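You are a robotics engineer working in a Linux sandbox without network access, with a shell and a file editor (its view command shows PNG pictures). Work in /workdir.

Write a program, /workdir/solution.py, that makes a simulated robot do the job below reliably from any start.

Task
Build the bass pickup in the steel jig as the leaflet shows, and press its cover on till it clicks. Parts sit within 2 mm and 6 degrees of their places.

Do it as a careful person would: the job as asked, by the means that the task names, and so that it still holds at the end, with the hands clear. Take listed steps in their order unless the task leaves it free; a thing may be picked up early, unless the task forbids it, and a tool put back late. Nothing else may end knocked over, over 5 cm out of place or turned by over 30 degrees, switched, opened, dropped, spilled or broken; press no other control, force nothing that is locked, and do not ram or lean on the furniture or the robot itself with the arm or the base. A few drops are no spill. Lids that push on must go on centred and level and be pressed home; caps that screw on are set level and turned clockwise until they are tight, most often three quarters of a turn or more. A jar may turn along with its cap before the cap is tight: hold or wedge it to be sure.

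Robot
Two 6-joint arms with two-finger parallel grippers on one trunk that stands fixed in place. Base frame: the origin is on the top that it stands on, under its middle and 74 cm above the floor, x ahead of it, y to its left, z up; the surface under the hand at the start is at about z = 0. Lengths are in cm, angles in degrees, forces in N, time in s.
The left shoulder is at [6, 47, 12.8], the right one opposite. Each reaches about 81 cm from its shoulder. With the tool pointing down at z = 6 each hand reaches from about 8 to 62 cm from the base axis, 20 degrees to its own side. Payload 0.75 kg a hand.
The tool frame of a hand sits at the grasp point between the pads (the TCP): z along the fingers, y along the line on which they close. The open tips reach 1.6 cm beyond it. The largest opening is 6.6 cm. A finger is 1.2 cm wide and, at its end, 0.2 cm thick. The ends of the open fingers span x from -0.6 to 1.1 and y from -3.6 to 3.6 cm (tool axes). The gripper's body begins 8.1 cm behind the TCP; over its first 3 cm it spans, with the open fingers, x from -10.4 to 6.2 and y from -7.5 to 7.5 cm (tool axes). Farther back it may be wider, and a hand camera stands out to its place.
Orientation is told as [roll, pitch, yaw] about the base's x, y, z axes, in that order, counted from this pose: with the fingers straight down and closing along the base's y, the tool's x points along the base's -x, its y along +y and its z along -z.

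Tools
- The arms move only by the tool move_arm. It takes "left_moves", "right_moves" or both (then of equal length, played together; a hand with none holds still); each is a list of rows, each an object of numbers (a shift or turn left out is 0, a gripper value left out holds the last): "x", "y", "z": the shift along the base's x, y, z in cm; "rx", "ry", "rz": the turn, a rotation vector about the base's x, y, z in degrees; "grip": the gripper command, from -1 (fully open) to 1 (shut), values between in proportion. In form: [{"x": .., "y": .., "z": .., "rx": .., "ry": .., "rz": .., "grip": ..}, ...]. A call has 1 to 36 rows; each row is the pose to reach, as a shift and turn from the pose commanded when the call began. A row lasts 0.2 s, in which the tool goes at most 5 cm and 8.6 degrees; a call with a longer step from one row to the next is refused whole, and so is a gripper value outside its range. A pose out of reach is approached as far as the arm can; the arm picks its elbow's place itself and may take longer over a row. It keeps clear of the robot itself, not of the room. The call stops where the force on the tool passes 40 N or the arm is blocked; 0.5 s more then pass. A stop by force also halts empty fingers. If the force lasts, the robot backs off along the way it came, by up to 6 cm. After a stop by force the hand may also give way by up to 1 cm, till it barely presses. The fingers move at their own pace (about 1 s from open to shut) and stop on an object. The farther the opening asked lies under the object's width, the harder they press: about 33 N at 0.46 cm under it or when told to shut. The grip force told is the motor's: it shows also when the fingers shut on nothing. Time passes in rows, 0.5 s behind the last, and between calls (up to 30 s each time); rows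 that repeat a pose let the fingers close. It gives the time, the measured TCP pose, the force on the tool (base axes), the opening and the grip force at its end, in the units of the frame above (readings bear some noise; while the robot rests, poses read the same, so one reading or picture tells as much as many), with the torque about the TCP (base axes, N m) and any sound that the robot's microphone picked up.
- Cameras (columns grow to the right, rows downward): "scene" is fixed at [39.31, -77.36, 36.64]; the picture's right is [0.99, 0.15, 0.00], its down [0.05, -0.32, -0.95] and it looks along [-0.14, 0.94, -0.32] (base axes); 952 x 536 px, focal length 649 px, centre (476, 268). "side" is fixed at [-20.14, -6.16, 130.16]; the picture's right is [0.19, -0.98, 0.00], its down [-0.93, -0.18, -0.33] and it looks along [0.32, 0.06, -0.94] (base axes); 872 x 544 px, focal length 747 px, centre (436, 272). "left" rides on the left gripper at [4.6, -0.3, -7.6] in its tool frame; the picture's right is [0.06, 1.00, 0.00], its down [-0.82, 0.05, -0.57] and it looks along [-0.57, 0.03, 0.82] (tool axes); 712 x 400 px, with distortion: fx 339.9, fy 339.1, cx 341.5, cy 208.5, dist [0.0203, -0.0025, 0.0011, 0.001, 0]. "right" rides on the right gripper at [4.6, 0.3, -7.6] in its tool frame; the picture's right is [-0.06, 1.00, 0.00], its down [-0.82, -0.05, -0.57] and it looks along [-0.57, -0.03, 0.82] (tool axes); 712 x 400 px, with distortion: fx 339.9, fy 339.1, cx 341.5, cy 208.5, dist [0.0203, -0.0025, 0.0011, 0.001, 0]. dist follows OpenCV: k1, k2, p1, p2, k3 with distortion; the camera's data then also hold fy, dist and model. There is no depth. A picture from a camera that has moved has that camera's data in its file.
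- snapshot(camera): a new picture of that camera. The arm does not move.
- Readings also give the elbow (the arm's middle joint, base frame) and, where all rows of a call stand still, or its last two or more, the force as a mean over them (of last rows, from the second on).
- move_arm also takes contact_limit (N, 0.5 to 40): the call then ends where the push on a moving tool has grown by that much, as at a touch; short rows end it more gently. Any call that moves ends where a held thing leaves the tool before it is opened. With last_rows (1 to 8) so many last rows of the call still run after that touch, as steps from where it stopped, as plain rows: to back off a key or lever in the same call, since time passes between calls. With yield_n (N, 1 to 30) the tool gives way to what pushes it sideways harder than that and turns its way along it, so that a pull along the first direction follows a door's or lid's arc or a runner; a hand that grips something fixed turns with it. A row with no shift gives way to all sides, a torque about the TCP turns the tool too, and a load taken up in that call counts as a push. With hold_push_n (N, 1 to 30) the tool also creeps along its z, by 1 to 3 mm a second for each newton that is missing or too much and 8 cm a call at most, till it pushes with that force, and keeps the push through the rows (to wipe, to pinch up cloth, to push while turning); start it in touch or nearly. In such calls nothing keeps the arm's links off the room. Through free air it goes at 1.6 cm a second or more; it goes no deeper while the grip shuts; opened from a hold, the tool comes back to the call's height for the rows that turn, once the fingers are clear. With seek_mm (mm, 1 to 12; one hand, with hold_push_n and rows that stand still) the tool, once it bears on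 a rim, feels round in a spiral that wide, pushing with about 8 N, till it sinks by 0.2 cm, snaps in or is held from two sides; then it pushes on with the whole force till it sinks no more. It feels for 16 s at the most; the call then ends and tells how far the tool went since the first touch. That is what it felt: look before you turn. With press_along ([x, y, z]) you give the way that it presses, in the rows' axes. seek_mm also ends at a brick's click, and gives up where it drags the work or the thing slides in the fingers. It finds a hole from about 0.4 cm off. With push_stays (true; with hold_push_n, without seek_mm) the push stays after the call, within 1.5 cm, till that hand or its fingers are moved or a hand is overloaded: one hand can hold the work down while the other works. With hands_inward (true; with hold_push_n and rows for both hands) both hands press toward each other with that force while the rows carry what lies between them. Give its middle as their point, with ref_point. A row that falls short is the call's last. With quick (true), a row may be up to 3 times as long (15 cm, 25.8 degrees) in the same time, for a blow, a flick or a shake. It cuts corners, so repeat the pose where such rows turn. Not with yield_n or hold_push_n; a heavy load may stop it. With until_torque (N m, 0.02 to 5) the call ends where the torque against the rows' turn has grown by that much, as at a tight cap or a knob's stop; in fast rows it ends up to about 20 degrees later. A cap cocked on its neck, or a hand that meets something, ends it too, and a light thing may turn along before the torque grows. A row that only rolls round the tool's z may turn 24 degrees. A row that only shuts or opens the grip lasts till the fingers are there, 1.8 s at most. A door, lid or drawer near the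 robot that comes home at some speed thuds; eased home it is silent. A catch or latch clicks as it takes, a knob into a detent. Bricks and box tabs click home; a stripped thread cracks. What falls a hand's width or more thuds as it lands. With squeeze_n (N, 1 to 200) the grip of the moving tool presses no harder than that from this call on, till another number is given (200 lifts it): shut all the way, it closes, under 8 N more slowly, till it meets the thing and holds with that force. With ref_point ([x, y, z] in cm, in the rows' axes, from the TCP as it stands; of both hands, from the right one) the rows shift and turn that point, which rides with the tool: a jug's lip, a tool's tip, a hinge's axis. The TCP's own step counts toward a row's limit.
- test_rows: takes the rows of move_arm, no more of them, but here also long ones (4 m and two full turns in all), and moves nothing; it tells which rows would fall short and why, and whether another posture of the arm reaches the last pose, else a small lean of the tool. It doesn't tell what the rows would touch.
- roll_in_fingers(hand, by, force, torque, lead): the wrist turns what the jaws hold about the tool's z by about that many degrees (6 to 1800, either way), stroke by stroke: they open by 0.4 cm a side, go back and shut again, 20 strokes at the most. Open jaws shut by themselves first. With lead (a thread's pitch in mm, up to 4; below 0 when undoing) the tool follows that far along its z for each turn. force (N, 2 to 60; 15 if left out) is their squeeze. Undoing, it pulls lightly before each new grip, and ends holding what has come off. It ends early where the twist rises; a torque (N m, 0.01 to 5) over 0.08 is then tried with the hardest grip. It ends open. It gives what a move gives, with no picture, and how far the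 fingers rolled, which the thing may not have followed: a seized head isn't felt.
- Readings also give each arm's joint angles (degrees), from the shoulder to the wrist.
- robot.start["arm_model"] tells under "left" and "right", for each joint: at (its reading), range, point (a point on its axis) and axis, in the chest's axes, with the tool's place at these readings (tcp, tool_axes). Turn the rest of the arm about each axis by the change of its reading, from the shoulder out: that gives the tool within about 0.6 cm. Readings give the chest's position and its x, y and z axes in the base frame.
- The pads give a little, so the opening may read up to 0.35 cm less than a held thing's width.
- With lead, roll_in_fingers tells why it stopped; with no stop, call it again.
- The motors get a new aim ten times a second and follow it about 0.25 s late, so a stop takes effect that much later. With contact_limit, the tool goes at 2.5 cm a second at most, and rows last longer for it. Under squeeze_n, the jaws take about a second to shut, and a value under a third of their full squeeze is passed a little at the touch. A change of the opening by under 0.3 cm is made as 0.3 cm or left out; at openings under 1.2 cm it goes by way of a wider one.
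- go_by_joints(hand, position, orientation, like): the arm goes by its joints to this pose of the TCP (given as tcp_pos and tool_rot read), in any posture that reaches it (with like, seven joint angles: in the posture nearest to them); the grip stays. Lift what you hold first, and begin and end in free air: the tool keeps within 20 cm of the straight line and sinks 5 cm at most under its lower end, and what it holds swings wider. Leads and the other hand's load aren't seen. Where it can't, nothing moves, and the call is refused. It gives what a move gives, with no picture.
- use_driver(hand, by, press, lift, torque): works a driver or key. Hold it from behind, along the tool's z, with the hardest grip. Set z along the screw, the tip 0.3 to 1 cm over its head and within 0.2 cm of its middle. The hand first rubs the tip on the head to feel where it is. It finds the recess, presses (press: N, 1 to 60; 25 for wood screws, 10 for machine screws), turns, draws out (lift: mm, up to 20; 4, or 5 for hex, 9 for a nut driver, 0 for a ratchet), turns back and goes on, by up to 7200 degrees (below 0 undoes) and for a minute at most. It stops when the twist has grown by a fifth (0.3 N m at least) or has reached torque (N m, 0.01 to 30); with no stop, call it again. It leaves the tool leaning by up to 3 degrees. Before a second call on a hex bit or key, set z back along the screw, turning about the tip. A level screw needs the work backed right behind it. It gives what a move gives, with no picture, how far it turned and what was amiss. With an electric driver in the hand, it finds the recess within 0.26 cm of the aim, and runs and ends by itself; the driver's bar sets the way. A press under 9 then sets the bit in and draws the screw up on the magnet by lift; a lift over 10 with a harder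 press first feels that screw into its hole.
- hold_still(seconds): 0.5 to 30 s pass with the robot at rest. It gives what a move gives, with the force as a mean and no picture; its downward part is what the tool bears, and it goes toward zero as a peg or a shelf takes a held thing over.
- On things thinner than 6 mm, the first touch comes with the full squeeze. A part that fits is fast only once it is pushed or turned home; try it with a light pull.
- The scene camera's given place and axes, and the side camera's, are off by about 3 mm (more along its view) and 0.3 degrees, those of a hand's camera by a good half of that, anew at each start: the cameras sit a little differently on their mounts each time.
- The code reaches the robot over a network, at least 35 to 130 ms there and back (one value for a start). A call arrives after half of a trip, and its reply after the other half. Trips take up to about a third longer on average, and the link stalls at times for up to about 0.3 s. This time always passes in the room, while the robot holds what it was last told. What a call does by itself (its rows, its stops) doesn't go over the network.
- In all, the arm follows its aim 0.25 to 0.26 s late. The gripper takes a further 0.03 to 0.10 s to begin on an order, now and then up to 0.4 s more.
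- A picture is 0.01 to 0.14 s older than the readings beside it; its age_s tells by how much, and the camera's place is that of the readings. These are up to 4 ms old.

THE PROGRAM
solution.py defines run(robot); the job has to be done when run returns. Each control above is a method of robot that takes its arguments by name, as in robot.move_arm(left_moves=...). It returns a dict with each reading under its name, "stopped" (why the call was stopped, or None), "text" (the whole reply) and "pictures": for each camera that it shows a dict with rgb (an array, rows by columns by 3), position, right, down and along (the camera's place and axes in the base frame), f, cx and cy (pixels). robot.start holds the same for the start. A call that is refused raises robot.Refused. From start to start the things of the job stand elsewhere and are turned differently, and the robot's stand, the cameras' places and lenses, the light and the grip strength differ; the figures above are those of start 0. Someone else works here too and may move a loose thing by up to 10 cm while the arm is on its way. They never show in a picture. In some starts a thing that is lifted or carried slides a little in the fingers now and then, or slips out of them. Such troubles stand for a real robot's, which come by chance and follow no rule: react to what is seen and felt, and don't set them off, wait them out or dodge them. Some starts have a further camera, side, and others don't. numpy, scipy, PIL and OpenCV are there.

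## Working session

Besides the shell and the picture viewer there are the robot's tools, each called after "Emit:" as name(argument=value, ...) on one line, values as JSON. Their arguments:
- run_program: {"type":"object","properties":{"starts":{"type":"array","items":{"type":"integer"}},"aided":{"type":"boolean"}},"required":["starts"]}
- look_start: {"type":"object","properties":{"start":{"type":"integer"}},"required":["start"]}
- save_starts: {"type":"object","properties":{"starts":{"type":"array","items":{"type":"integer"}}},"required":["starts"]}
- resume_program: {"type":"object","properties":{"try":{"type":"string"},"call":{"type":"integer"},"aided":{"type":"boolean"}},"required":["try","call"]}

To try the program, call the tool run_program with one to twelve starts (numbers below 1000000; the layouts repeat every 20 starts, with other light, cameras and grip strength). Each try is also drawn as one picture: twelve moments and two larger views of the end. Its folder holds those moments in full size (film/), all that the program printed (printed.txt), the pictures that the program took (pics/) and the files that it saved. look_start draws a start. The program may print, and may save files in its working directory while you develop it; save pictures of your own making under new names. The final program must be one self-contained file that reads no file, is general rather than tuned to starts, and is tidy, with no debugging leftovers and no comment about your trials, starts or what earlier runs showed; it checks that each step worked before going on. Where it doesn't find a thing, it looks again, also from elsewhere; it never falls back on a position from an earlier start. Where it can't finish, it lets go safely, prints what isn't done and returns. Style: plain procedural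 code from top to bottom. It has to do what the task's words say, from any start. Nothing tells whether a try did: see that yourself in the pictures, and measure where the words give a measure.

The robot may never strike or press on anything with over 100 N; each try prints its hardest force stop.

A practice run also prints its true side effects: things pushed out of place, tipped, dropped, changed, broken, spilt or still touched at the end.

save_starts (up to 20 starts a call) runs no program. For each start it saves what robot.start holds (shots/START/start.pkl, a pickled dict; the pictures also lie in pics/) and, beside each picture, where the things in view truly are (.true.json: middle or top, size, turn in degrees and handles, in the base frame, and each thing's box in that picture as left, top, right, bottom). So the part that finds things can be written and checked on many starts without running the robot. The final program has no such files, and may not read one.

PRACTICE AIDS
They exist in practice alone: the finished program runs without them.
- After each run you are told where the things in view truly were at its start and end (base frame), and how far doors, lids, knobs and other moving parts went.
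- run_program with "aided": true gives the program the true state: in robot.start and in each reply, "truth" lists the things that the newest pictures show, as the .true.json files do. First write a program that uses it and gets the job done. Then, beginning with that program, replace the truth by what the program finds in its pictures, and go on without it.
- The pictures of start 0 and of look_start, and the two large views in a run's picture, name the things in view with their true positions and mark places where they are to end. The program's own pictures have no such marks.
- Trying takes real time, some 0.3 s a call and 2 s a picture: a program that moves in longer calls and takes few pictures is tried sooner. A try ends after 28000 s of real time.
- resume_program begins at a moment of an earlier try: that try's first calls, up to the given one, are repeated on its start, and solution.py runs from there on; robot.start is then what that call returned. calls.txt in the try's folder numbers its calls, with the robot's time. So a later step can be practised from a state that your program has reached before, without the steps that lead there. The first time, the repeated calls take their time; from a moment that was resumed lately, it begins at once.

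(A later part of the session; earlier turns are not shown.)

Emit:
run_program(starts=[100,101,102,103,104,105,106,107,108,109,110,111], aided=true)

```text
start 100: the program ran to its end; ended at 782 s after 422 calls; force stops 0; side effects: none; picture: runs/047_start100/film.png
truly, at the start (base frame, cm): base plate middle [40.8, 23.5, 1.8], turned -90.0 degrees; ferrite bar middle [22.2, 23.5, 2.0], turned -90.0 degrees; wound coil middle [37.5, 13.8, 1.2], turned 6.0 degrees; ferrite bar middle [26.8, 23.5, 2.0], turned -90.0 degrees; wound coil middle [22.9, 32.6, 1.5], turned -70.0 degrees; pole piece middle [40.9, -21.9, 1.8], turned 163.0 degrees; pole piece middle [17.4, -20.8, 0.9], turned 127.0 degrees; pole piece middle [16.8, -24.7, 0.9], turned 5.0 degrees; pole piece middle [18.6, -32.4, 0.9], turned 89.0 degrees; pole piece middle [42.5, -15.5, 1.8], turned -98.0 degrees; pole piece middle [35.4, -20.3, 1.8], turned 56.0 degrees; pole piece middle [34.4, -25.7, 1.8], turned -50.0 degrees; pole piece middle [34.0, -13.7, 1.8], turned -93.0 degrees; pickup cover middle [42.7, -8.5, 2.0], turned -91.0 degrees; pole board middle [32.8, -17.5, 0.7], turned -90.0 degrees; coil board middle [32.0, 23.5, 0.8], turned -90.0 degrees
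truly, at the end (base frame, cm): base plate middle [30.0, 3.0, 2.6], turned 90.0 degrees; ferrite bar middle [28.9, 3.0, 2.4], turned -90.0 degrees; wound coil middle [31.2, 3.0, 3.5], turned 90.0 degrees; ferrite bar middle [31.2, 3.0, 2.4], turned 90.0 degrees; wound coil middle [28.9, 3.1, 3.5], turned -90.0 degrees; pole piece middle [31.2, 5.8, 3.7], turned 33.0 degrees; pole piece middle [31.2, 3.9, 3.7], turned -90.0 degrees; pole piece middle [31.2, 2.1, 3.7], turned -47.0 degrees; pole piece middle [28.9, 5.8, 3.7], turned 88.0 degrees; pole piece middle [31.2, 0.3, 3.7], turned -31.0 degrees; pole piece middle [28.9, 0.3, 3.7], turned -177.0 degrees; pickup cover middle [30.0, 3.0, 3.2], turned -90.0 degrees; coil board middle [32.0, 23.5, 0.8], turned -90.0 degrees; pole board middle [32.8, -17.5, 0.7], turned -90.0 degrees; steel pickup jig middle [30.0, 3.0, 1.0], turned -90.0 degrees
The pickup is built and its cover has clicked home.
end t 782.2 real 806 built 14 calls 422 pics 132

start 101: the program ran to its end; ended at 780 s after 404 calls; force stops 0; side effects: none; picture: runs/047_start101/film.png
truly, at the start (base frame, cm): base plate middle [35.3, 33.1, 1.8], turned 113.0 degrees; ferrite bar middle [17.9, 28.9, 2.0], turned -95.0 degrees; wound coil middle [26.7, 20.9, 1.6], turned 157.0 degrees; ferrite bar middle [22.5, 28.4, 2.0], turned -95.0 degrees; wound coil middle [23.3, 36.8, 1.6], turned -26.0 degrees; pole piece middle [19.9, -8.0, 1.8], turned -95.0 degrees; pole piece middle [11.1, -21.6, 0.9], turned 111.0 degrees; pole piece middle [19.6, -24.3, 0.9], turned -69.0 degrees; pole piece middle [19.4, -10.5, 1.8], turned -78.0 degrees; pole piece middle [27.4, -19.3, 1.8], turned 25.0 degrees; pole piece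 middle [26.8, -7.2, 1.8], turned 146.0 degrees; pole piece middle [21.8, -20.4, 1.8], turned 143.0 degrees; pole piece middle [36.0, -4.6, 1.8], turned -51.0 degrees; pickup cover middle [38.5, -20.1, 1.9], turned -34.0 degrees; coil board middle [27.7, 28.0, 0.8], turned -95.0 degrees; pole board middle [27.0, -12.5, 0.7], turned -90.0 degrees
truly, at the end (base frame, cm): base plate middle [25.0, 8.0, 2.6], turned -90.0 degrees; ferrite bar middle [26.2, 8.0, 2.4], turned 90.0 degrees; wound coil middle [26.2, 8.0, 3.5], turned 90.0 degrees; ferrite bar middle [23.9, 8.0, 2.4], turned -90.0 degrees; wound coil middle [23.9, 8.0, 3.5], turned 90.0 degrees; pole piece middle [23.9, 8.9, 3.7], turned -177.0 degrees; pole piece middle [26.2, 10.7, 3.7], turned 30.0 degrees; pole piece middle [23.9, 10.8, 3.7], turned -153.0 degrees; pole piece middle [23.9, 7.1, 3.7], turned 118.0 degrees; pole piece middle [26.2, 5.3, 3.7], turned -60.0 degrees; pole piece middle [26.2, 7.1, 3.7], turned 60.0 degrees; pole piece middle [23.9, 5.3, 3.7], turned 55.0 degrees; pole piece middle [26.2, 8.9, 3.7], turned 93.0 degrees; pickup cover middle [25.0, 8.0, 3.2], turned 90.0 degrees; coil board middle [27.7, 28.0, 0.8], turned -95.0 degrees; pole board middle [27.0, -12.5, 0.7], turned -90.0 degrees
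The pickup is built and its cover has clicked home.
end t 779.5 real 779 built 14 calls 404 pics 123

start 102: the program ran to its end; ended at 834 s after 430 calls; force stops 0; side effects: none; picture: runs/047_start102/film.png
truly, at the start (base frame, cm): base plate middle [37.6, 14.1, 1.5], turned 1.0 degrees; ferrite bar middle [22.2, 23.5, 2.0], turned -90.0 degrees; wound coil middle [44.4, 22.5, 1.6], turned -75.0 degrees; ferrite bar middle [26.8, 23.5, 2.0], turned -90.0 degrees; wound coil middle [35.0, 23.5, 1.6], turned -90.0 degrees; pole piece middle [26.4, -21.9, 1.8], turned -25.0 degrees; pole piece middle [13.4, -27.4, 0.9], turned 78.0 degrees; pole piece middle [20.5, -22.3, 1.8], turned -22.0 degrees; pole piece middle [20.3, -17.8, 1.8], turned 35.0 degrees; pole piece middle [34.8, -10.0, 1.8], turned -155.0 degrees; pole piece middle [37.2, -15.7, 1.8], turned -21.0 degrees; pole piece middle [43.2, -14.2, 1.8], turned -79.0 degrees; pole piece middle [33.5, -24.0, 1.8], turned -131.0 degrees; pickup cover middle [41.0, -23.4, 2.1], turned -140.0 degrees; steel pickup jig middle [30.0, 3.0, 1.0], turned -90.0 degrees; coil board middle [32.0, 23.5, 0.8], turned -90.0 degrees
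truly, at the end (base frame, cm): base plate middle [30.0, 3.0, 2.6], turned -90.0 degrees; ferrite bar middle [31.2, 3.0, 2.4], turned -90.0 degrees; wound coil middle [28.8, 3.0, 3.5], turned -90.0 degrees; ferrite bar middle [28.9, 3.1, 2.4], turned -90.0 degrees; wound coil middle [31.2, 3.0, 3.5], turned -90.0 degrees; pole piece middle [28.8, 5.7, 3.7], turned -116.0 degrees; pole piece middle [31.2, 5.7, 3.7], turned -17.0 degrees; pole piece middle [31.1, 2.1, 3.7], turned -116.0 degrees; pole piece middle [31.2, 3.9, 3.7], turned -60.0 degrees; pole piece middle [28.9, 0.3, 3.7], turned 126.0 degrees; pole piece middle [28.8, 2.1, 3.7], turned -118.0 degrees; pole piece middle [31.1, 0.3, 3.7], turned 125.0 degrees; pole piece middle [28.8, 3.9, 3.7], turned 141.0 degrees; pickup cover middle [30.0, 3.0, 3.2], turned -90.0 degrees; coil board middle [32.0, 23.5, 0.8], turned -90.0 degrees; pole board middle [32.0, -17.5, 0.7], turned -90.0 degrees
the left arm was stopped: stopped in row 6 (left hand): the held thing left the tool; the commanded pose is now the measured one
The pickup is built and its cover has clicked home.
end t 833.9 real 857 built 14 calls 430 pics 135

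start 103: the program ran to its end; ended at 866 s after 448 calls; force stops 0; side effects: none; picture: runs/047_start103/film.png
truly, at the start (base frame, cm): base plate middle [32.5, 32.4, 1.7], turned 58.0 degrees; ferrite bar middle [12.2, 23.5, 2.0], turned -90.0 degrees; wound coil middle [20.2, 23.5, 1.6], turned -90.0 degrees; ferrite bar middle [16.8, 23.5, 2.0], turned -90.0 degrees; wound coil middle [25.0, 23.5, 1.6], turned -90.0 degrees; pole piece middle [25.9, -10.9, 1.8], turned 54.0 degrees; pole piece middle [3.4, -21.8, 0.9], turned -176.0 degrees; pole piece middle [8.8, -18.9, 0.9], turned -172.0 degrees; pole piece middle [2.4, -28.8, 0.9], turned 8.0 degrees; pole piece middle [22.3, -24.7, 1.8], turned -62.0 degrees; pole piece middle [27.9, -7.2, 0.5], turned -1.0 degrees; pole piece middle [11.6, -9.5, 1.8], turned 22.0 degrees; pole piece middle [27.2, -25.1, 1.8], turned -106.0 degrees; pickup cover middle [33.6, -25.6, 1.8], turned 89.0 degrees; leaflet middle [47.5, 3.0, 13.3], turned -90.0 degrees; pole board middle [23.2, -16.6, 0.7], turned -91.0 degrees
truly, at the end (base frame, cm): base plate middle [20.0, 3.0, 2.6], turned 90.0 degrees; ferrite bar middle [18.8, 3.0, 2.4], turned -90.0 degrees; wound coil middle [21.1, 3.0, 3.5], turned -90.0 degrees; ferrite bar middle [21.1, 3.0, 2.4], turned -90.0 degrees; wound coil middle [18.9, 3.0, 3.5], turned -90.0 degrees; pole piece middle [18.8, 0.3, 3.7], turned 62.0 degrees; pole piece middle [21.1, 3.9, 3.7], turned 93.0 degrees; pole piece middle [21.1, 0.3, 3.7], turned 93.0 degrees; pole piece middle [21.1, 2.1, 3.7], turned -93.0 degrees; pole piece middle [18.8, 3.9, 3.7], turned -121.0 degrees; pole piece middle [21.1, 5.7, 3.7], turned -61.0 degrees; pole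 piece middle [18.8, 2.1, 3.7], turned 94.0 degrees; pole piece middle [18.9, 5.6, 3.7], turned 177.0 degrees; pickup cover middle [20.0, 3.0, 3.2], turned 90.0 degrees; coil board middle [22.0, 23.5, 0.8], turned -90.0 degrees; pole board middle [23.2, -16.6, 0.7], turned -91.0 degrees
The pickup is built and its cover has clicked home.
end t 866.1 real 867 built 14 calls 448 pics 140

start 104: the program ran to its end; ended at 872 s after 456 calls; force stops 0; side effects: none; picture: runs/047_start104/film.png
truly, at the start (base frame, cm): base plate middle [26.0, 31.9, 1.8], turned 1.0 degrees; ferrite bar middle [12.2, 23.5, 2.0], turned -90.0 degrees; wound coil middle [28.9, 14.3, 1.3], turned 17.0 degrees; ferrite bar middle [16.8, 23.5, 2.0], turned -90.0 degrees; wound coil middle [25.0, 23.5, 1.6], turned -90.0 degrees; pole piece middle [17.4, -22.2, 1.8], turned 129.0 degrees; pole piece middle [8.6, -28.6, 0.9], turned 4.0 degrees; pole piece middle [4.4, -22.1, 0.9], turned 33.0 degrees; pole piece middle [11.6, -17.0, 1.8], turned -178.0 degrees; pole piece middle [21.6, -14.4, 1.8], turned -82.0 degrees; pole piece middle [28.3, -8.1, 0.5], turned 175.0 degrees; pole piece middle [22.9, -9.6, 1.8], turned -105.0 degrees; pole piece middle [35.2, -21.2, 0.9], turned -64.0 degrees; pickup cover middle [24.6, -20.0, 2.1], turned 1.0 degrees; leaflet middle [46.5, 4.2, 13.3], turned -91.0 degrees; steel pickup jig middle [20.0, 3.0, 1.0], turned -90.0 degrees
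truly, at the end (base frame, cm): base plate middle [20.0, 3.0, 2.6], turned 90.0 degrees; ferrite bar middle [18.8, 3.1, 2.4], turned -90.0 degrees; wound coil middle [21.1, 3.0, 3.5], turned 90.0 degrees; ferrite bar middle [21.1, 3.1, 2.4], turned 90.0 degrees; wound coil middle [18.8, 3.0, 3.5], turned 90.0 degrees; pole piece middle [21.1, 0.3, 3.7], turned -145.0 degrees; pole piece middle [18.8, 3.9, 3.7], turned -117.0 degrees; pole piece middle [18.9, 5.7, 3.7], turned -59.0 degrees; pole piece middle [18.8, 2.1, 3.7], turned 90.0 degrees; pole piece middle [18.8, 0.3, 3.7], turned -178.0 degrees; pole piece middle [21.1, 5.8, 3.7], turned -92.0 degrees; pole piece middle [21.1, 2.1, 3.7], turned -68.0 degrees; pole piece middle [21.1, 3.9, 3.7], turned 97.0 degrees; pickup cover middle [20.0, 3.0, 3.2], turned 90.0 degrees; coil board middle [22.0, 23.5, 0.8], turned -90.0 degrees; pole board middle [20.4, -17.1, 0.7], turned -95.0 degrees
the left arm was stopped: stopped in row 8 (left hand): the held thing left the tool; the commanded pose is now the measured one
the pole is not where it was
The pickup is built and its cover has clicked home.
end t 872.0 real 880 built 14 calls 456 pics 140

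start 105: the program ran to its end; ended at 815 s after 432 calls; force stops 0; side effects: none; picture: runs/047_start105/film.png
truly, at the start (base frame, cm): base plate middle [43.4, 25.0, 1.8], turned 34.0 degrees; ferrite bar middle [22.2, 18.5, 2.0], turned -90.0 degrees; wound coil middle [26.3, 11.1, 1.6], turned 150.0 degrees; ferrite bar middle [26.8, 18.5, 2.0], turned -90.0 degrees; wound coil middle [38.1, 13.3, 1.6], turned 95.0 degrees; pole piece middle [25.8, -31.7, 0.9], turned -94.0 degrees; pole piece middle [24.3, -29.0, 1.8], turned 68.0 degrees; pole piece middle [16.2, -30.3, 0.9], turned -176.0 degrees; pole piece middle [23.6, -35.3, 0.9], turned -5.0 degrees; pole piece middle [26.3, -13.0, 0.9], turned -123.0 degrees; pole piece middle [32.8, -17.7, 1.8], turned 81.0 degrees; pole piece middle [33.5, -14.8, 1.8], turned 43.0 degrees; pole piece middle [31.4, -21.7, 1.8], turned -137.0 degrees; pickup cover middle [41.0, -27.8, 2.1], turned 0.0 degrees; coil board middle [32.0, 18.5, 0.8], turned -90.0 degrees; steel pickup jig middle [30.0, -2.0, 1.0], turned -90.0 degrees
truly, at the end (base frame, cm): base plate middle [30.0, -2.0, 2.6], turned 90.0 degrees; ferrite bar middle [28.8, -2.0, 2.4], turned -90.0 degrees; wound coil middle [31.2, -2.0, 3.5], turned -90.0 degrees; ferrite bar middle [31.2, -2.0, 2.4], turned -90.0 degrees; wound coil middle [28.8, -2.0, 3.5], turned -90.0 degrees; pole piece middle [31.2, -2.9, 3.7], turned 88.0 degrees; pole piece middle [28.9, 0.7, 3.7], turned -28.0 degrees; pole piece middle [31.2, -1.1, 3.7], turned 33.0 degrees; pole piece middle [31.2, -4.7, 3.7], turned 91.0 degrees; pole piece middle [31.2, 0.8, 3.7], turned -123.0 degrees; pole piece middle [28.8, -1.1, 3.7], turned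 178.0 degrees; pole piece middle [28.8, -4.7, 3.7], turned 130.0 degrees; pole piece middle [28.9, -2.9, 3.7], turned -61.0 degrees; pickup cover middle [30.0, -2.0, 3.2], turned 90.0 degrees; pole board middle [31.9, -22.5, 0.7], turned -90.0 degrees; coil board middle [32.0, 18.5, 0.8], turned -90.0 degrees
the right arm was stopped: stopped in row 18 (right hand): the held thing left the tool; the commanded pose is now the measured one
The pickup is built and its cover has clicked home.
end t 815.3 real 876 built 14 calls 432 pics 137

start 106: the program ran to its end; ended at 843 s after 453 calls; force stops 0; side effects: none; picture: runs/047_start106/film.png
truly, at the start (base frame, cm): base plate middle [29.8, 26.3, 1.6], turned -157.0 degrees; ferrite bar middle [7.7, 16.7, 2.0], turned -89.0 degrees; wound coil middle [14.2, 26.4, 1.4], turned -111.0 degrees; ferrite bar middle [12.3, 16.7, 2.0], turned -89.0 degrees; wound coil middle [25.6, 15.7, 1.6], turned -153.0 degrees; pole piece middle [23.5, -14.2, 1.8], turned -178.0 degrees; pole piece middle [1.2, -30.5, 0.9], turned -130.0 degrees; pole piece middle [4.1, -34.4, 0.9], turned -47.0 degrees; pole piece middle [10.3, -34.0, 0.9], turned 85.0 degrees; pole piece middle [18.5, -14.3, 1.8], turned -152.0 degrees; pole piece middle [21.5, -29.7, 1.8], turned -86.0 degrees; pole piece middle [28.5, -17.0, 1.8], turned -84.0 degrees; pole piece middle [18.5, -31.2, 0.5], turned -175.0 degrees; pickup cover middle [23.1, -21.6, 2.1], turned -89.0 degrees; leaflet middle [42.5, -2.0, 13.3], turned -90.0 degrees; steel pickup jig middle [15.0, -2.0, 1.0], turned -90.0 degrees
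truly, at the end (base frame, cm): base plate middle [15.0, -2.0, 2.6], turned 90.0 degrees; ferrite bar middle [13.8, -2.0, 2.4], turned -90.0 degrees; wound coil middle [16.1, -2.0, 3.5], turned 90.0 degrees; ferrite bar middle [16.1, -2.0, 2.4], turned -90.0 degrees; wound coil middle [13.8, -2.0, 3.5], turned 90.0 degrees; pole piece middle [13.8, -4.6, 3.7], turned 151.0 degrees; pole piece middle [16.1, -1.1, 3.7], turned 131.0 degrees; pickup cover middle [15.0, -2.0, 3.2], turned -90.0 degrees; pole board middle [17.1, -21.7, 0.7], turned -89.0 degrees; coil board middle [17.5, 16.8, 0.8], turned -89.0 degrees; steel pickup jig middle [15.0, -2.0, 1.0], turned -90.0 degrees
The pickup is built and its cover has clicked home.
end t 843.4 real 862 built 14 calls 453 pics 138

start 107: the program ran to its end; ended at 932 s after 497 calls; force stops 0; side effects: none; picture: runs/047_start107/film.png
truly, at the start (base frame, cm): base plate middle [42.5, 21.0, 1.8], turned 104.0 degrees; ferrite bar middle [22.2, 28.5, 2.0], turned -90.0 degrees; wound coil middle [30.2, 28.5, 1.6], turned -90.0 degrees; ferrite bar middle [26.8, 28.5, 2.0], turned -90.0 degrees; wound coil middle [40.7, 36.0, 1.6], turned 39.0 degrees; pole piece middle [28.5, -16.6, 1.8], turned -160.0 degrees; pole piece middle [18.7, -17.8, 0.5], turned -96.0 degrees; pole piece middle [25.7, -11.0, 1.8], turned -103.0 degrees; pole piece middle [14.9, -17.4, 0.9], turned 43.0 degrees; pole piece middle [33.6, -17.2, 1.8], turned -112.0 degrees; pole piece middle [20.3, -8.1, 1.8], turned 19.0 degrees; pole piece middle [37.6, -21.9, 0.5], turned 179.0 degrees; pole piece middle [26.9, -19.7, 1.8], turned -82.0 degrees; pickup cover middle [35.7, -8.7, 2.1], turned -143.0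 degrees; steel pickup jig middle [30.0, 8.0, 1.0], turned -90.0 degrees; pole board middle [32.4, -12.2, 0.7], turned -92.0 degrees
truly, at the end (base frame, cm): base plate middle [30.0, 8.0, 2.6], turned 90.0 degrees; ferrite bar middle [28.8, 8.0, 2.4], turned -90.0 degrees; wound coil middle [31.2, 8.0, 3.5], turned -90.0 degrees; ferrite bar middle [31.1, 8.0, 2.4], turned -90.0 degrees; wound coil middle [28.9, 8.0, 3.5], turned 90.0 degrees; pole piece middle [28.9, 8.9, 3.7], turned 111.0 degrees; pole piece middle [31.2, 8.9, 3.7], turned -162.0 degrees; pole piece middle [28.9, 7.1, 3.7], turned 167.0 degrees; pole piece middle [31.1, 7.1, 3.7], turned -52.0 degrees; pole piece middle [28.9, 10.7, 3.7], turned 154.0 degrees; pole piece middle [31.1, 5.3, 3.7], turned -71.0 degrees; pole piece middle [31.2, 10.7, 3.7], turned 121.0 degrees; pole piece middle [28.8, 5.3, 3.7], turned -179.0 degrees; pickup cover middle [30.0, 8.0, 3.2], turned -90.0 degrees; coil board middle [32.0, 28.5, 0.8], turned -90.0 degrees; pole board middle [32.4, -12.1, 0.7], turned -92.0 degrees
The pickup is built and its cover has clicked home.
end t 932.3 real 911 built 14 calls 497 pics 147

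start 108: the program ran to its end; ended at 895 s after 454 calls; force stops 0; side effects: none; picture: runs/047_start108/film.png
truly, at the start (base frame, cm): base plate middle [43.0, 34.4, 1.8], turned -179.0 degrees; ferrite bar middle [22.2, 28.5, 2.0], turned -90.0 degrees; wound coil middle [21.9, 20.1, 1.6], turned -167.0 degrees; ferrite bar middle [26.8, 28.5, 2.0], turned -90.0 degrees; wound coil middle [42.8, 23.2, 1.6], turned -54.0 degrees; pole piece middle [36.3, -4.9, 1.8], turned 150.0 degrees; pole piece middle [18.9, -20.9, 0.9], turned -87.0 degrees; pole piece middle [24.5, -22.9, 0.9], turned 93.0 degrees; pole piece middle [21.8, -15.6, 1.8], turned 83.0 degrees; pole piece middle [42.2, -5.3, 1.8], turned 145.0 degrees; pole piece middle [45.5, -8.2, 0.5], turned -95.0 degrees; pole piece middle [32.1, -12.0, 1.8], turned -70.0 degrees; pole piece middle [42.6, -15.9, 1.8], turned -145.0 degrees; pickup cover middle [38.0, -12.5, 2.1], turned -90.0 degrees; pole board middle [32.0, -12.5, 0.7], turned -90.0 degrees; steel pickup jig middle [30.0, 8.0, 1.0], turned -90.0 degrees
truly, at the end (base frame, cm): base plate middle [30.0, 8.1, 2.6], turned 90.0 degrees; ferrite bar middle [28.8, 8.0, 2.4], turned -90.0 degrees; wound coil middle [28.8, 8.1, 3.5], turned -90.0 degrees; ferrite bar middle [31.1, 8.1, 2.4], turned -90.0 degrees; wound coil middle [31.1, 8.0, 3.5], turned 90.0 degrees; pole piece middle [28.8, 5.4, 3.7], turned 150.0 degrees; pole piece middle [31.1, 5.4, 3.7], turned -11.0 degrees; pole piece middle [28.8, 9.0, 3.7], turned 2.0 degrees; pole piece middle [28.8, 10.8, 3.7], turned -5.0 degrees; pole piece middle [31.1, 7.2, 3.7], turned -57.0 degrees; pole piece middle [31.1, 10.8, 3.7], turned -31.0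 degrees; pole piece middle [28.8, 7.2, 3.7], turned -121.0 degrees; pole piece middle [31.1, 9.0, 3.7], turned 170.0 degrees; pickup cover middle [30.0, 8.1, 3.2], turned -90.0 degrees; coil board middle [32.0, 28.5, 0.8], turned -90.0 degrees; pole board middle [31.9, -12.5, 0.7], turned -90.0 degrees
the pole is not where it was
The pickup is built and its cover has clicked home.
end t 895.0 real 887 built 14 calls 454 pics 137

start 109: the program ran to its end; ended at 749 s after 398 calls; force stops 0; side effects: none; picture: runs/047_start109/film.png
truly, at the start (base frame, cm): base plate middle [32.2, 25.3, 1.8], turned -4.0 degrees; ferrite bar middle [17.2, 18.5, 2.0], turned -90.0 degrees; wound coil middle [21.3, 28.0, 1.1], turned 0.0 degrees; ferrite bar middle [21.8, 18.5, 2.0], turned -90.0 degrees; wound coil middle [18.2, 11.0, 1.6], turned 25.0 degrees; pole piece middle [28.0, -12.9, 0.9], turned 77.0 degrees; pole piece middle [11.3, -20.7, 0.9], turned -59.0 degrees; pole piece middle [10.6, -25.1, 0.9], turned -22.0 degrees; pole piece middle [20.0, -35.1, 0.9], turned 32.0 degrees; pole piece middle [40.3, -14.1, 0.9], turned -159.0 degrees; pole piece middle [29.5, -29.7, 1.8], turned 11.0 degrees; pole piece middle [25.6, -30.2, 1.8], turned -87.0 degrees; pole piece middle [38.6, -28.5, 1.8], turned 141.0 degrees; pickup cover middle [29.9, -20.4, 2.1], turned -70.0 degrees; coil board middle [27.0, 18.5, 0.8], turned -90.0 degrees; leaflet middle [52.5, -2.0, 13.3], turned -90.0 degrees
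truly, at the end (base frame, cm): base plate middle [25.0, -2.0, 2.6], turned 90.0 degrees; ferrite bar middle [26.2, -1.9, 2.4], turned -90.0 degrees; wound coil middle [23.9, -2.0, 3.5], turned 90.0 degrees; ferrite bar middle [23.9, -1.9, 2.4], turned -90.0 degrees; wound coil middle [26.2, -2.0, 3.5], turned -90.0 degrees; pole piece middle [23.9, -1.1, 3.7], turned 79.0 degrees; pole piece middle [26.2, 0.8, 3.7], turned 33.0 degrees; pole piece middle [26.2, -1.1, 3.7], turned 56.0 degrees; pole piece middle [26.2, -2.9, 3.7], turned 108.0 degrees; pole piece middle [23.9, 0.8, 3.7], turned 120.0 degrees; pole piece middle [23.9, -2.9, 3.7], turned 99.0 degrees; pole piece middle [23.9, -4.7, 3.7], turned 1.0 degrees; pole piece middle [26.2, -4.7, 3.7], turned 157.0 degrees; pickup cover middle [25.0, -2.0, 3.2], turned -90.0 degrees; pole board middle [27.0, -22.5, 0.7], turned -90.0 degrees; coil board middle [27.0, 18.5, 0.8], turned -90.0 degrees
The pickup is built and its cover has clicked home.
end t 748.8 real 798 built 14 calls 398 pics 128

start 110: the program ran to its end; ended at 894 s after 459 calls; force stops 0; side effects: none; picture: runs/047_start110/film.png
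truly, at the start (base frame, cm): base plate middle [47.7, 26.9, 1.8], turned -91.0 degrees; ferrite bar middle [27.6, 27.3, 2.0], turned -91.0 degrees; wound coil middle [26.9, 37.4, 1.3], turned 63.0 degrees; ferrite bar middle [32.2, 27.2, 2.0], turned -91.0 degrees; wound coil middle [37.6, 22.1, 1.6], turned 74.0 degrees; pole piece middle [25.2, -2.7, 0.5], turned 6.0 degrees; pole piece middle [18.4, -25.2, 0.9], turned 6.0 degrees; pole piece middle [25.5, -26.6, 0.9], turned -155.0 degrees; pole piece middle [21.9, -23.1, 0.9], turned -47.0 degrees; pole piece middle [35.5, -21.1, 0.5], turned 0.0 degrees; pole piece middle [37.5, -17.1, 1.8], turned -67.0 degrees; pole piece middle [49.5, -15.6, 1.8], turned -11.0 degrees; pole piece middle [41.5, -17.0, 1.8], turned 40.0 degrees; pickup cover middle [42.0, -7.0, 2.1], turned -141.0 degrees; steel pickup jig middle [35.0, 8.0, 1.0], turned -90.0 degrees; pole board middle [37.8, -10.9, 0.7], turned -84.0 degrees
truly, at the end (base frame, cm): base plate middle [35.0, 8.0, 2.6], turned 90.0 degrees; ferrite bar middle [33.9, 7.9, 2.4], turned -90.0 degrees; wound coil middle [36.2, 8.0, 3.5], turned -90.0 degrees; ferrite bar middle [36.2, 7.9, 2.4], turned 90.0 degrees; wound coil middle [33.9, 7.9, 3.5], turned 90.0 degrees; pole piece middle [36.1, 10.6, 3.7], turned 29.0 degrees; pole piece middle [36.2, 5.2, 3.7], turned -90.0 degrees; pole piece middle [36.2, 7.0, 3.7], turned 119.0 degrees; pole piece middle [33.9, 10.6, 3.7], turned -138.0 degrees; pole piece middle [36.2, 8.8, 3.7], turned -30.0 degrees; pole piece middle [33.9, 8.8, 3.7], turned -152.0 degrees; pole piece middle [33.9, 7.0, 3.7], turned 144.0 degrees; pole piece middle [33.9, 5.2, 3.7], turned -55.0 degrees; pickup cover middle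 [35.0, 8.0, 3.2], turned -90.0 degrees; coil board middle [37.4, 27.2, 0.8], turned -91.0 degrees; pole board middle [37.8, -10.9, 0.7], turned -84.0 degrees
The pickup is built and its cover has clicked home.
end t 893.7 real 859 built 14 calls 459 pics 136

start 111: the program ran to its end; ended at 986 s after 547 calls; force stops 0; side effects: none; picture: runs/047_start111/film.png
truly, at the start (base frame, cm): base plate middle [25.8, 15.2, 1.8], turned 6.0 degrees; ferrite bar middle [22.2, 23.5, 2.0], turned -90.0 degrees; wound coil middle [29.7, 32.9, 1.3], turned -12.0 degrees; ferrite bar middle [26.8, 23.5, 2.0], turned -90.0 degrees; wound coil middle [18.8, 32.8, 1.2], turned -179.0 degrees; pole piece middle [31.1, -18.6, 1.8], turned 1.0 degrees; pole piece middle [16.7, -20.1, 0.9], turned -165.0 degrees; pole piece middle [23.3, -28.6, 0.9], turned -73.0 degrees; pole piece middle [14.7, -23.7, 0.9], turned -45.0 degrees; pole piece middle [30.6, -10.9, 1.8], turned 134.0 degrees; pole piece middle [34.8, -26.8, 0.9], turned -127.0 degrees; pole piece middle [24.5, -11.2, 1.8], turned -75.0 degrees; pole piece middle [27.1, -8.2, 0.9], turned 127.0 degrees; pickup cover middle [41.2, -12.3, 2.1], turned -167.0 degrees; pole board middle [32.0, -17.5, 0.7], turned -90.0 degrees; coil board middle [32.0, 23.5, 0.8], turned -90.0 degrees
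truly, at the end (base frame, cm): base plate middle [30.0, 3.0, 2.6], turned -90.0 degrees; ferrite bar middle [28.8, 3.1, 2.4], turned -90.0 degrees; wound coil middle [31.1, 3.0, 3.5], turned 90.0 degrees; ferrite bar middle [31.2, 3.0, 2.4], turned -91.0 degrees; wound coil middle [28.9, 3.1, 3.5], turned -90.0 degrees; pole piece middle [28.9, 5.8, 3.7], turned -90.0 degrees; pole piece middle [31.2, 3.9, 3.7], turned 87.0 degrees; pole piece middle [31.1, 2.1, 3.7], turned -163.0 degrees; pole piece middle [31.1, 5.8, 3.7], turned -137.0 degrees; pole piece middle [26.6, 0.3, 2.5], turned 99.0 degrees; pole piece middle [31.2, 0.4, 3.7], turned -122.0 degrees; pole piece middle [28.9, 4.0, 3.7], turned -88.0 degrees; pole piece middle [26.6, 2.3, 2.5], turned 94.0 degrees; pickup cover middle [41.2, -12.3, 2.1], turned -167.0 degrees; coil board middle [32.0, 23.5, 0.8], turned -90.0 degrees; pole board middle [32.0, -17.5, 0.7], turned -90.0 degrees
the lying pole is not where it was
Not done: pole 1, pole 2, cover 1, pressing the cover home.
end t 985.8 real 967 built 11 calls 547 pics 204
```

```bash
cd /workdir; cat lf.sh st.py; grep -n "PART\|TROUB\|hole\|over jig\|searched" runs/047_start111/log.txt | cut -c1-150 | sed -n '1,90p'
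```

```text
#!/bin/bash
# lf.sh RUN START FROM_T TO_T
awk -v a=$3 -v b=$4 '$1>=a && $1<=b' runs/$(printf %03d $1)_start$2/log.txt | grep -v "lift" | sed 's/off \[[^]]*\]//; s/  */ /g; s/est-true/e-t/' | cut -c1-${W:-175}
import glob,re,sys,collections,numpy as np
C=collections.Counter();side=collections.defaultdict(list)
for r in sys.argv[1:]:
  for f in sorted(glob.glob(f'runs/{int(r):03d}*/log.txt')):
    T=open(f).read().split('\n');kind=None
    for i,l in enumerate(T):
        if 'PART' in l: kind=l.split()[-2]
        if 'lowered' in l:
            ok='True' in l;C[kind,ok]+=1
            m=re.search(r'side (\S+) h (\S+)',T[i-1])
            if m: side[kind].append(float(m.group(1)))
            if not ok: print(f[5:-8],kind,l.split()[0],l.split()[2],l.split()[-1],re.sub(r'work.*\|','',T[i-1])[16:90])
print(sorted(C.items()));print({k:np.percentile(np.minimum(v,9),[50,75,90,97]).round(2) for k,v in side.items()})
2: 135 #75 v29 PART plate 0
19: 197 #99 v36 PART bar 0
33: 231 #117 v42 PART bar 1
47: 264 #135 v48 PART coil 0
61: 306 #155 v54 PART coil 1
75: 347 #175 v60 PART pole 0
88: 388 #199 v67  hole [-2.7   1.18] True
89: 388 #199 v67 PART pole 1
102: 424 #220 v74  hole [-0.9   1.18] True
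103: 424 #220 v74 PART pole 2
116: 461 #241 v81  hole [0.9  1.18] True
117: 461 #241 v81 PART pole 3
146: 542 #289 v96  hole [2.7  1.18] True
147: 542 #289 v96 PART pole 4
160: 578 #310 v103  hole [-2.7  -1.18] True
161: 578 #310 v103 PART pole 5
174: 620 #334 v110  hole [-0.9  -1.18] True
175: 620 #334 v110 PART pole 6
188: 660 #357 v117  hole [ 0.9  -1.18] True
189: 660 #357 v117 PART pole 7
204: 702 #383 v125  hole [ 2.7  -1.18] True
205: 707 #385 v126  hole [-2.7   1.18] False
206: 707 #385 v126  hole [-0.9   1.18] False
207: 707 #385 v126  hole [0.9  1.18] True
208: 707 #385 v126  hole [2.7  1.18] True
209: 707 #385 v126  hole [-2.7  -1.18] True
210: 707 #385 v126  hole [-0.9  -1.18] True
211: 707 #385 v126  hole [ 0.9  -1.18] True
212: 707 #385 v126  hole [ 2.7  -1.18] None
213: 715 #387 v127  hole [-2.7   1.18] False
214: 715 #387 v127  hole [-0.9   1.18] False
215: 715 #387 v127  over jig pole [] [2, 3, 4, 5, 6, 7]
216: 715 #387 v127 PART pole 0
219: 732 #395 v130 TROUBLE in approach the lying pole is not where it was
220: 732 #395 v130 PART pole 0
221: 735 #397 v131  hole [-2.7   1.18] False
222: 735 #397 v131  hole [-0.9   1.18] False
223: 735 #397 v131  hole [0.9  1.18] True
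224: 735 #397 v131  hole [2.7  1.18] True
225: 735 #397 v131  hole [-2.7  -1.18] True
226: 735 #397 v131  hole [-0.9  -1.18] True
227: 735 #397 v131  hole [ 0.9  -1.18] True
228: 735 #397 v131  hole [ 2.7  -1.18] None
229: 735 #397 v131  over jig pole [] [2, 3, 4, 5, 6, 7]
230: 806 #440 v152  searched ('pole', 1) co[ 41.3 -12.7   2.3]0.94
231: 806 #440 v152 PART pole 0
232: 810 #442 v153  hole [-2.7   1.18] False
233: 810 #442 v153  hole [-0.9   1.18] False
234: 810 #442 v153  hole [0.9  1.18] True
235: 810 #442 v153  hole [2.7  1.18] True
236: 810 #442 v153  hole [-2.7  -1.18] True
237: 810 #442 v153  hole [-0.9  -1.18] True
238: 810 #442 v153  hole [ 0.9  -1.18] True
239: 810 #442 v153  hole [ 2.7  -1.18] True
240: 810 #442 v153  over jig pole [] [2, 3, 4, 5, 6, 7]
241: 884 #486 v174  searched ('pole', 2) co[ 41.3 -12.7   2.3]0.94
242: 884 #486 v174 PART pole 0
243: 889 #488 v175  hole [-2.7   1.18] False
244: 889 #488 v175  hole [-0.9   1.18] False
245: 889 #488 v175  hole [0.9  1.18] True
246: 889 #488 v175  hole [2.7  1.18] True
247: 889 #488 v175  hole [-2.7  -1.18] True
248: 889 #488 v175  hole [-0.9  -1.18] True
249: 889 #488 v175  hole [ 0.9  -1.18] True
250: 889 #488 v175  hole [ 2.7  -1.18] True
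251: 889 #488 v175  over jig pole [] [2, 3, 4, 5, 6, 7]
252: 982 #546 v203  searched ('pole', 3) co[ 41.3 -12.7   2.2]0.94
253: 982 #546 v203 PART pole 0
```

```bash
cd /workdir; ./lf.sh 47 111 347 545; cat cr.py; python3 cr.py 390 7.5 47:111:64,66,67,71,73,74,78,80,81,85,96,126
```

```text
 347 #175 v60 seated coil mm [-0.1 -0.3 -0. ] deg [ 0. -0.1 0. ] sh 0.97/104 | e-t [ 0.3 -0.3 0. ] tilt 0/0
 347 #175 v60 PART pole 0
 351 #177 v61 again 0.03 pole [ 30.67 -11.21 1.84] sh 0.00/0 | e-t [ 0.1 -0.3 0. ] tilt 0/0
 355 #179 v62 again 0.00 pole [ 30.67 -11.21 1.84] sh 0.00/0 | e-t [ 0.1 -0.3 0. ] tilt 0/0
 365 #185 v62 settle mm [ 0.2 -0.4 0.1] [-0.3 -0.2 0.2]
 366 #186 v62 picked left w 0.78 pinch [0.04 0. 1.38] axis [-0.4 0. -0.92] q [ 63. 47. 56. 11. 58. 148.]
 370 #188 v63 held mm [0.3 0. 0. ] deg [-0. -0. 0.] sh 0.98/56 pinch [ 0. -0. 1.38] w 0.81
 370 #188 v63 aim side 2.37 h 2.16 top 0.98 0.03 work [0.6 0.3 0.5] sh 0.79/135 | e-t [ 0.2 -0.2 0. ] tilt 1/1 F [-0.9, -0.8, -3.3]
 375 #191 v64 aim side 0.08 h 1.77 top 0.91 0.00 work [0.4 0.2 1. ] sh 0.89/105 | e-t [ 0.2 -0.3 -0. ] tilt 0/0 F [1.7, -2.7, 5.1]
 377 #193 v65 aim side 0.05 h 0.86 top 0.91 -0.00 work [0.4 0.4 1. ] sh 0.87/146 | e-t [ 0.2 -0.3 -0. ] tilt 0/0 F [0.3, -2.9, 4.7]
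 377 #193 v65 lowered True 0.85
 379 #195 v66 aim side 0.05 h 0.25 top 0.89 0.00 work [0.7 0.3 1. ] sh 0.87/142 | e-t [ 0.1 -0.3 0.1] tilt 0/0 F [1.2, -1.3, 3.9]
 379 #195 v66 lowered True 0.24
 388 #199 v67 hole [-2.7 1.18] True
 388 #199 v67 PART pole 1
 393 #201 v68 again 0.00 pole [27.19 -8.49 0.95] sh 0.00/0 | e-t [ 0.1 -0.3 0.1] tilt 0/0
 396 #203 v69 again 0.02 pole [27.2 -8.47 0.97] sh 0.00/0 | e-t [ 0.1 -0.3 0.1] tilt 0/0
 402 #206 v69 settle mm [-0.2 -0.7 0.4] [-0.2 -0.1 -0.3]
 403 #207 v69 picked left w 0.81 pinch [0.07 0. 1.26] axis [-0.14 0. -0.99] q [ 68. 50. 50. 1. 75. 157.]
 408 #209 v70 held mm [-0.1 0. -0. ] deg [ 0. 0. -0.] sh 0.93/45 pinch [ 0.08 -0. 1.26] w 0.81
 408 #209 v70 aim side 2.26 h 1.87 top 0.93 -0.01 work [ 0.8 -0.1 0.2] sh 0.85/147 | e-t [ 0.1 -0.2 -0. ] tilt 1/1 F [2.7, -4.1, -1.9]
 412 #212 v71 aim side 0.07 h 1.75 top 0.81 0.00 work [1.1 0.2 0.5] sh 0.79/174 | e-t [ 0.2 -0.1 -0. ] tilt 0/0 F [0.8, -2.4, 4.6]
 414 #214 v72 aim side 0.04 h 0.86 top 0.88 0.01 work [0.4 0.1 0.9] sh 0.80/171 | e-t [ 0.2 -0.2 -0. ] tilt 0/0 F [1.5, -2.3, 3.5]
 414 #214 v72 lowered True 0.85
 417 #216 v73 aim side 0.05 h 0.31 top 0.83 0.01 work [0.4 0.2 0.7] sh 0.74/164 | e-t [ 0.2 -0.2 -0. ] tilt 0/0 F [1.2, -1.8, 4.5]
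 417 #216 v73 lowered True 0.24
 424 #220 v74 hole [-0.9 1.18] True
 424 #220 v74 PART pole 2
 429 #222 v75 again 0.02 pole [ 24.56 -11.46 1.85] sh 0.00/0 | e-t [ 0.1 -0.3 0.1] tilt 0/0
 432 #224 v76 again 0.01 pole [ 24.57 -11.46 1.86] sh 0.00/0 | e-t [ 0.1 -0.3 0.1] tilt 0/0
 437 #227 v76 settle mm [ 0.7 -0.4 -0.7] [ 0.1 -0. -0.1]
 439 #228 v76 picked left w 0.81 pinch [0.04 0. 1.41] axis [-0.28 0. -0.96] q [ 70. 47. 54. 4. 65. 159.]
 444 #230 v77 held mm [-0.3 -0. -0. ] deg [-0. 0. 0.] sh 0.90/46 pinch [0.07 0. 1.41] w 0.81
 444 #230 v77 aim side 2.26 h 2.17 top 0.90 -0.03 work [0.2 0.2 0.4] sh 0.86/202 | e-t [ 0.2 -0.3 0.1] tilt 0/0 F [0.4, -2.1, -1.5]
 448 #233 v78 aim side 0.04 h 1.93 top 0.89 0.00 work [0.6 0.1 1. ] sh 0.74/190 | e-t [ 0.2 -0.3 0.1] tilt 0/0 F [1.2, -1.2, 4.9]
 451 #235 v79 aim side 0.04 h 0.84 top 0.87 0.01 work [ 0.1 -0. 1.1] sh 0.79/177 | e-t [ 0.2 -0.3 0.2] tilt 0/0 F [0.1, 0.9, 3.9]
 451 #235 v79 lowered True 0.85
 453 #237 v80 aim side 0.05 h 0.28 top 0.93 0.02 work [0.3 0. 0.1] sh 0.83/169 | e-t [ 0.2 -0.3 0.1] tilt 0/0 F [0.4, -1.2, 5.1]
 453 #237 v80 lowered True 0.16
 461 #241 v81 hole [0.9 1.18] True
 461 #241 v81 PART pole 3
 472 #245 v82 again 0.05 pole [ 31.12 -18.9 1.87] sh 0.00/0 | e-t [ 0. -0.3 0.1] tilt 0/0
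 476 #247 v83 again 0.02 pole [ 31.14 -18.9 1.88] sh 0.00/0 | e-t [ 0. -0.3 0.1] tilt 0/0
 484 #252 v83 settle mm [ 0.1 -0.4 -0.6] [-0. -0.2 -0. ]
 485 #253 v83 picked right w 0.81 pinch [-0.01 0. 1.36] axis [-0.14 0. -0.99] q [ 45. 18. 105. 7. 63. 43.]
 493 #256 v84 held mm [-0.1 0.1 -0. ] deg [ 0. 0. -0.] sh 0.63/46 pinch [-0.01 -0.01 1.36] w 0.81
 493 #256 v84 aim side 2.18 h 2.49 top 0.63 -0.01 work [ 0. -0.3 -0.2] sh 0.83/121 | e-t [ 0.2 -0.3 -0. ] tilt 0/1 F [-3.4, -9.9, -2.6]
 497 #259 v85 aim side 0.13 h 1.41 top 0.59 0.03 work [-0.1 -0.2 0.2] sh 0.80/227 | e-t [ 0.2 -0.3 0. ] tilt 1/1 F [-3.2, -4.4, 1.2]
 502 #261 v85 settle mm [-0.6 0.5 1.2] [ 0.2 -0.2 -0.1]
 502 #262 v86 aim side 0.09 h 1.73 top 0.59 0.04 work [-0.1 -0.1 0.3] sh 0.81/234 | e-t [ 0.2 -0.3 0. ] tilt 0/1 F [-7.0, -13.3, -3.3]
 504 #264 v87 aim side 0.09 h 0.61 top 0.63 0.03 work [0. 0. 0.4] sh 0.80/229 | e-t [ 0.3 -0.2 0. ] tilt 0/1 F [3.2, 5.6, 3.5]
 504 #264 v87 lowered True 0.85
 506 #266 v88 aim side inf h 0.13 top 0.61 -0.34 work [-0.1 -0.3 0.4] sh 0.71/228 | e-t [ 0.2 -0.3 0.1] tilt 0/1 F [3.4, 6.6, 6.9]
 510 #267 v88 lowered False 0.12
 512 #269 v89 held mm [0.1 0. 0. ] deg [0. 0. 0.] sh 0.69/46 pinch [-0.01 -0.01 1.36] w 0.81
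 512 #269 v89 aim side 1.95 h 2.36 top 0.69 0.01 work [-0.3 -0. -0. ] sh 0.61/114 | e-t [ 0.3 -0.3 0.1] tilt 0/1 F [5.1, 10.3, 2.6]
 516 #272 v90 aim side 0.08 h 1.45 top 0.57 0.00 work [0.5 0.5 1.6] sh 0.50/231 | e-t [ 0.2 -0.3 0. ] tilt 0/1 F [-2.5, -4.3, 2.7]
 521 #275 v91 aim side inf h 1.13 top 0.56 -0.11 work [ 0. -0.2 0.3] sh 0.54/226 | e-t [ 0.2 -0.3 0.1] tilt 1/1 F [0.8, 2.8, 5.8]
 524 #276 v91 lowered False 0.85
 526 #278 v92 held mm [ 0.1 0. -0. ] deg [0. 0. 0.] sh 0.62/46 pinch [-0.03 -0.01 1.36] w 0.81
 526 #278 v92 aim side 2.01 h 2.86 top 0.62 0.01 work [ 0.1 -0.1 0.2] sh 0.75/171 | e-t [ 0.2 -0.3 0.1] tilt 0/0 F [-0.7, -4.0, 0.3]
 531 #281 v93 aim side 0.09 h 1.67 top 0.54 -0.01 work [0. 0. 0.1] sh 0.58/231 | e-t [ 0.3 -0.3 0.1] tilt 0/1 F [1.2, 4.7, 5.0]
 533 #283 v94 aim side 0.06 h 0.80 top 0.54 0.00 work [ 0.1 -0.2 0.1] sh 0.62/231 | e-t [ 0.3 -0.3 0. ] tilt 0/1 F [1.7, 2.4, 3.9]
 533 #283 v94 lowered True 0.85
 535 #285 v95 aim side 0.05 h 0.14 top 0.57 0.00 work [-0.1 0. -0. ] sh 0.61/226 | e-t [ 0.3 -0.4 0. ] tilt 0/1 F [5.4, 10.6, 12.2]
 535 #285 v95 lowered True 0.12
 542 #289 v96 hole [2.7 1.18] True
 542 #289 v96 PART pole 4
"cr.py SCALE HALF RUN:START:k[,k] ... crops round the jig"
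from lg import *
P=prog
sc=float(sys.argv[1]);half=float(sys.argv[2]);ims=[];names=[]
for a in sys.argv[3:]:
    r,s,ks=a.split(':');L=getlog(r,s)
    for k in map(int,ks.split(',')):
        v=view(L[k]);pts=P.project(v,P.apply(P.invert(P.camera_pose(v))@P.work_pose(),[[x*half,y*half*0.62,2.5] for x in(-1,1) for y in (-1,1)]))
        lo=np.maximum(pts.min(0),0).astype(int);hi=pts.max(0).astype(int)
        im=(255*(v['image'][lo[1]:hi[1],lo[0]:hi[0],::-1]/255)**0.7).astype(np.uint8)
        f=sc/max(im.shape[:2]);ims.append(cv2.resize(im,None,fx=f,fy=f,interpolation=cv2.INTER_CUBIC));names.append('%s/%d'%(s,k))
mont(ims,int(1600//sc),'tmp/v.png',1,names)
```

View /workdir/tmp/v.png

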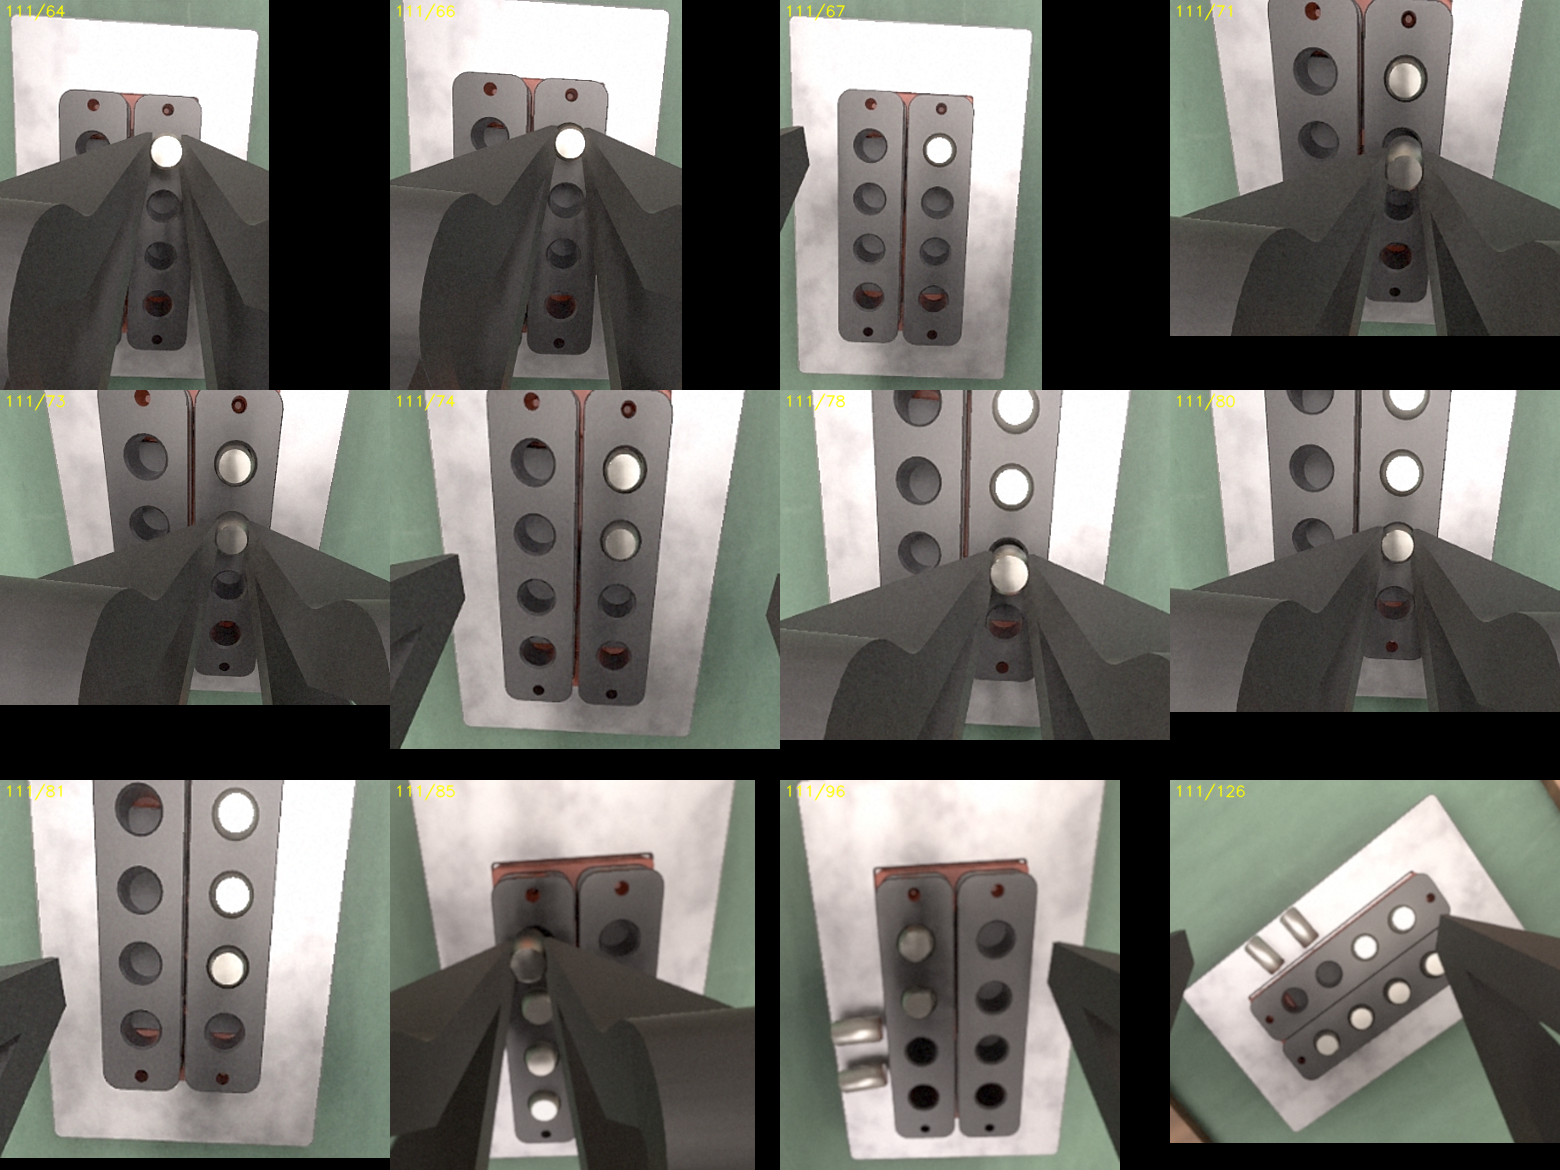

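```bash
cd /workdir; python3 cr.py 390 7.5 47:111:86,87,88,89,90,91,92,93,94,95
```

```text
(no output)
```

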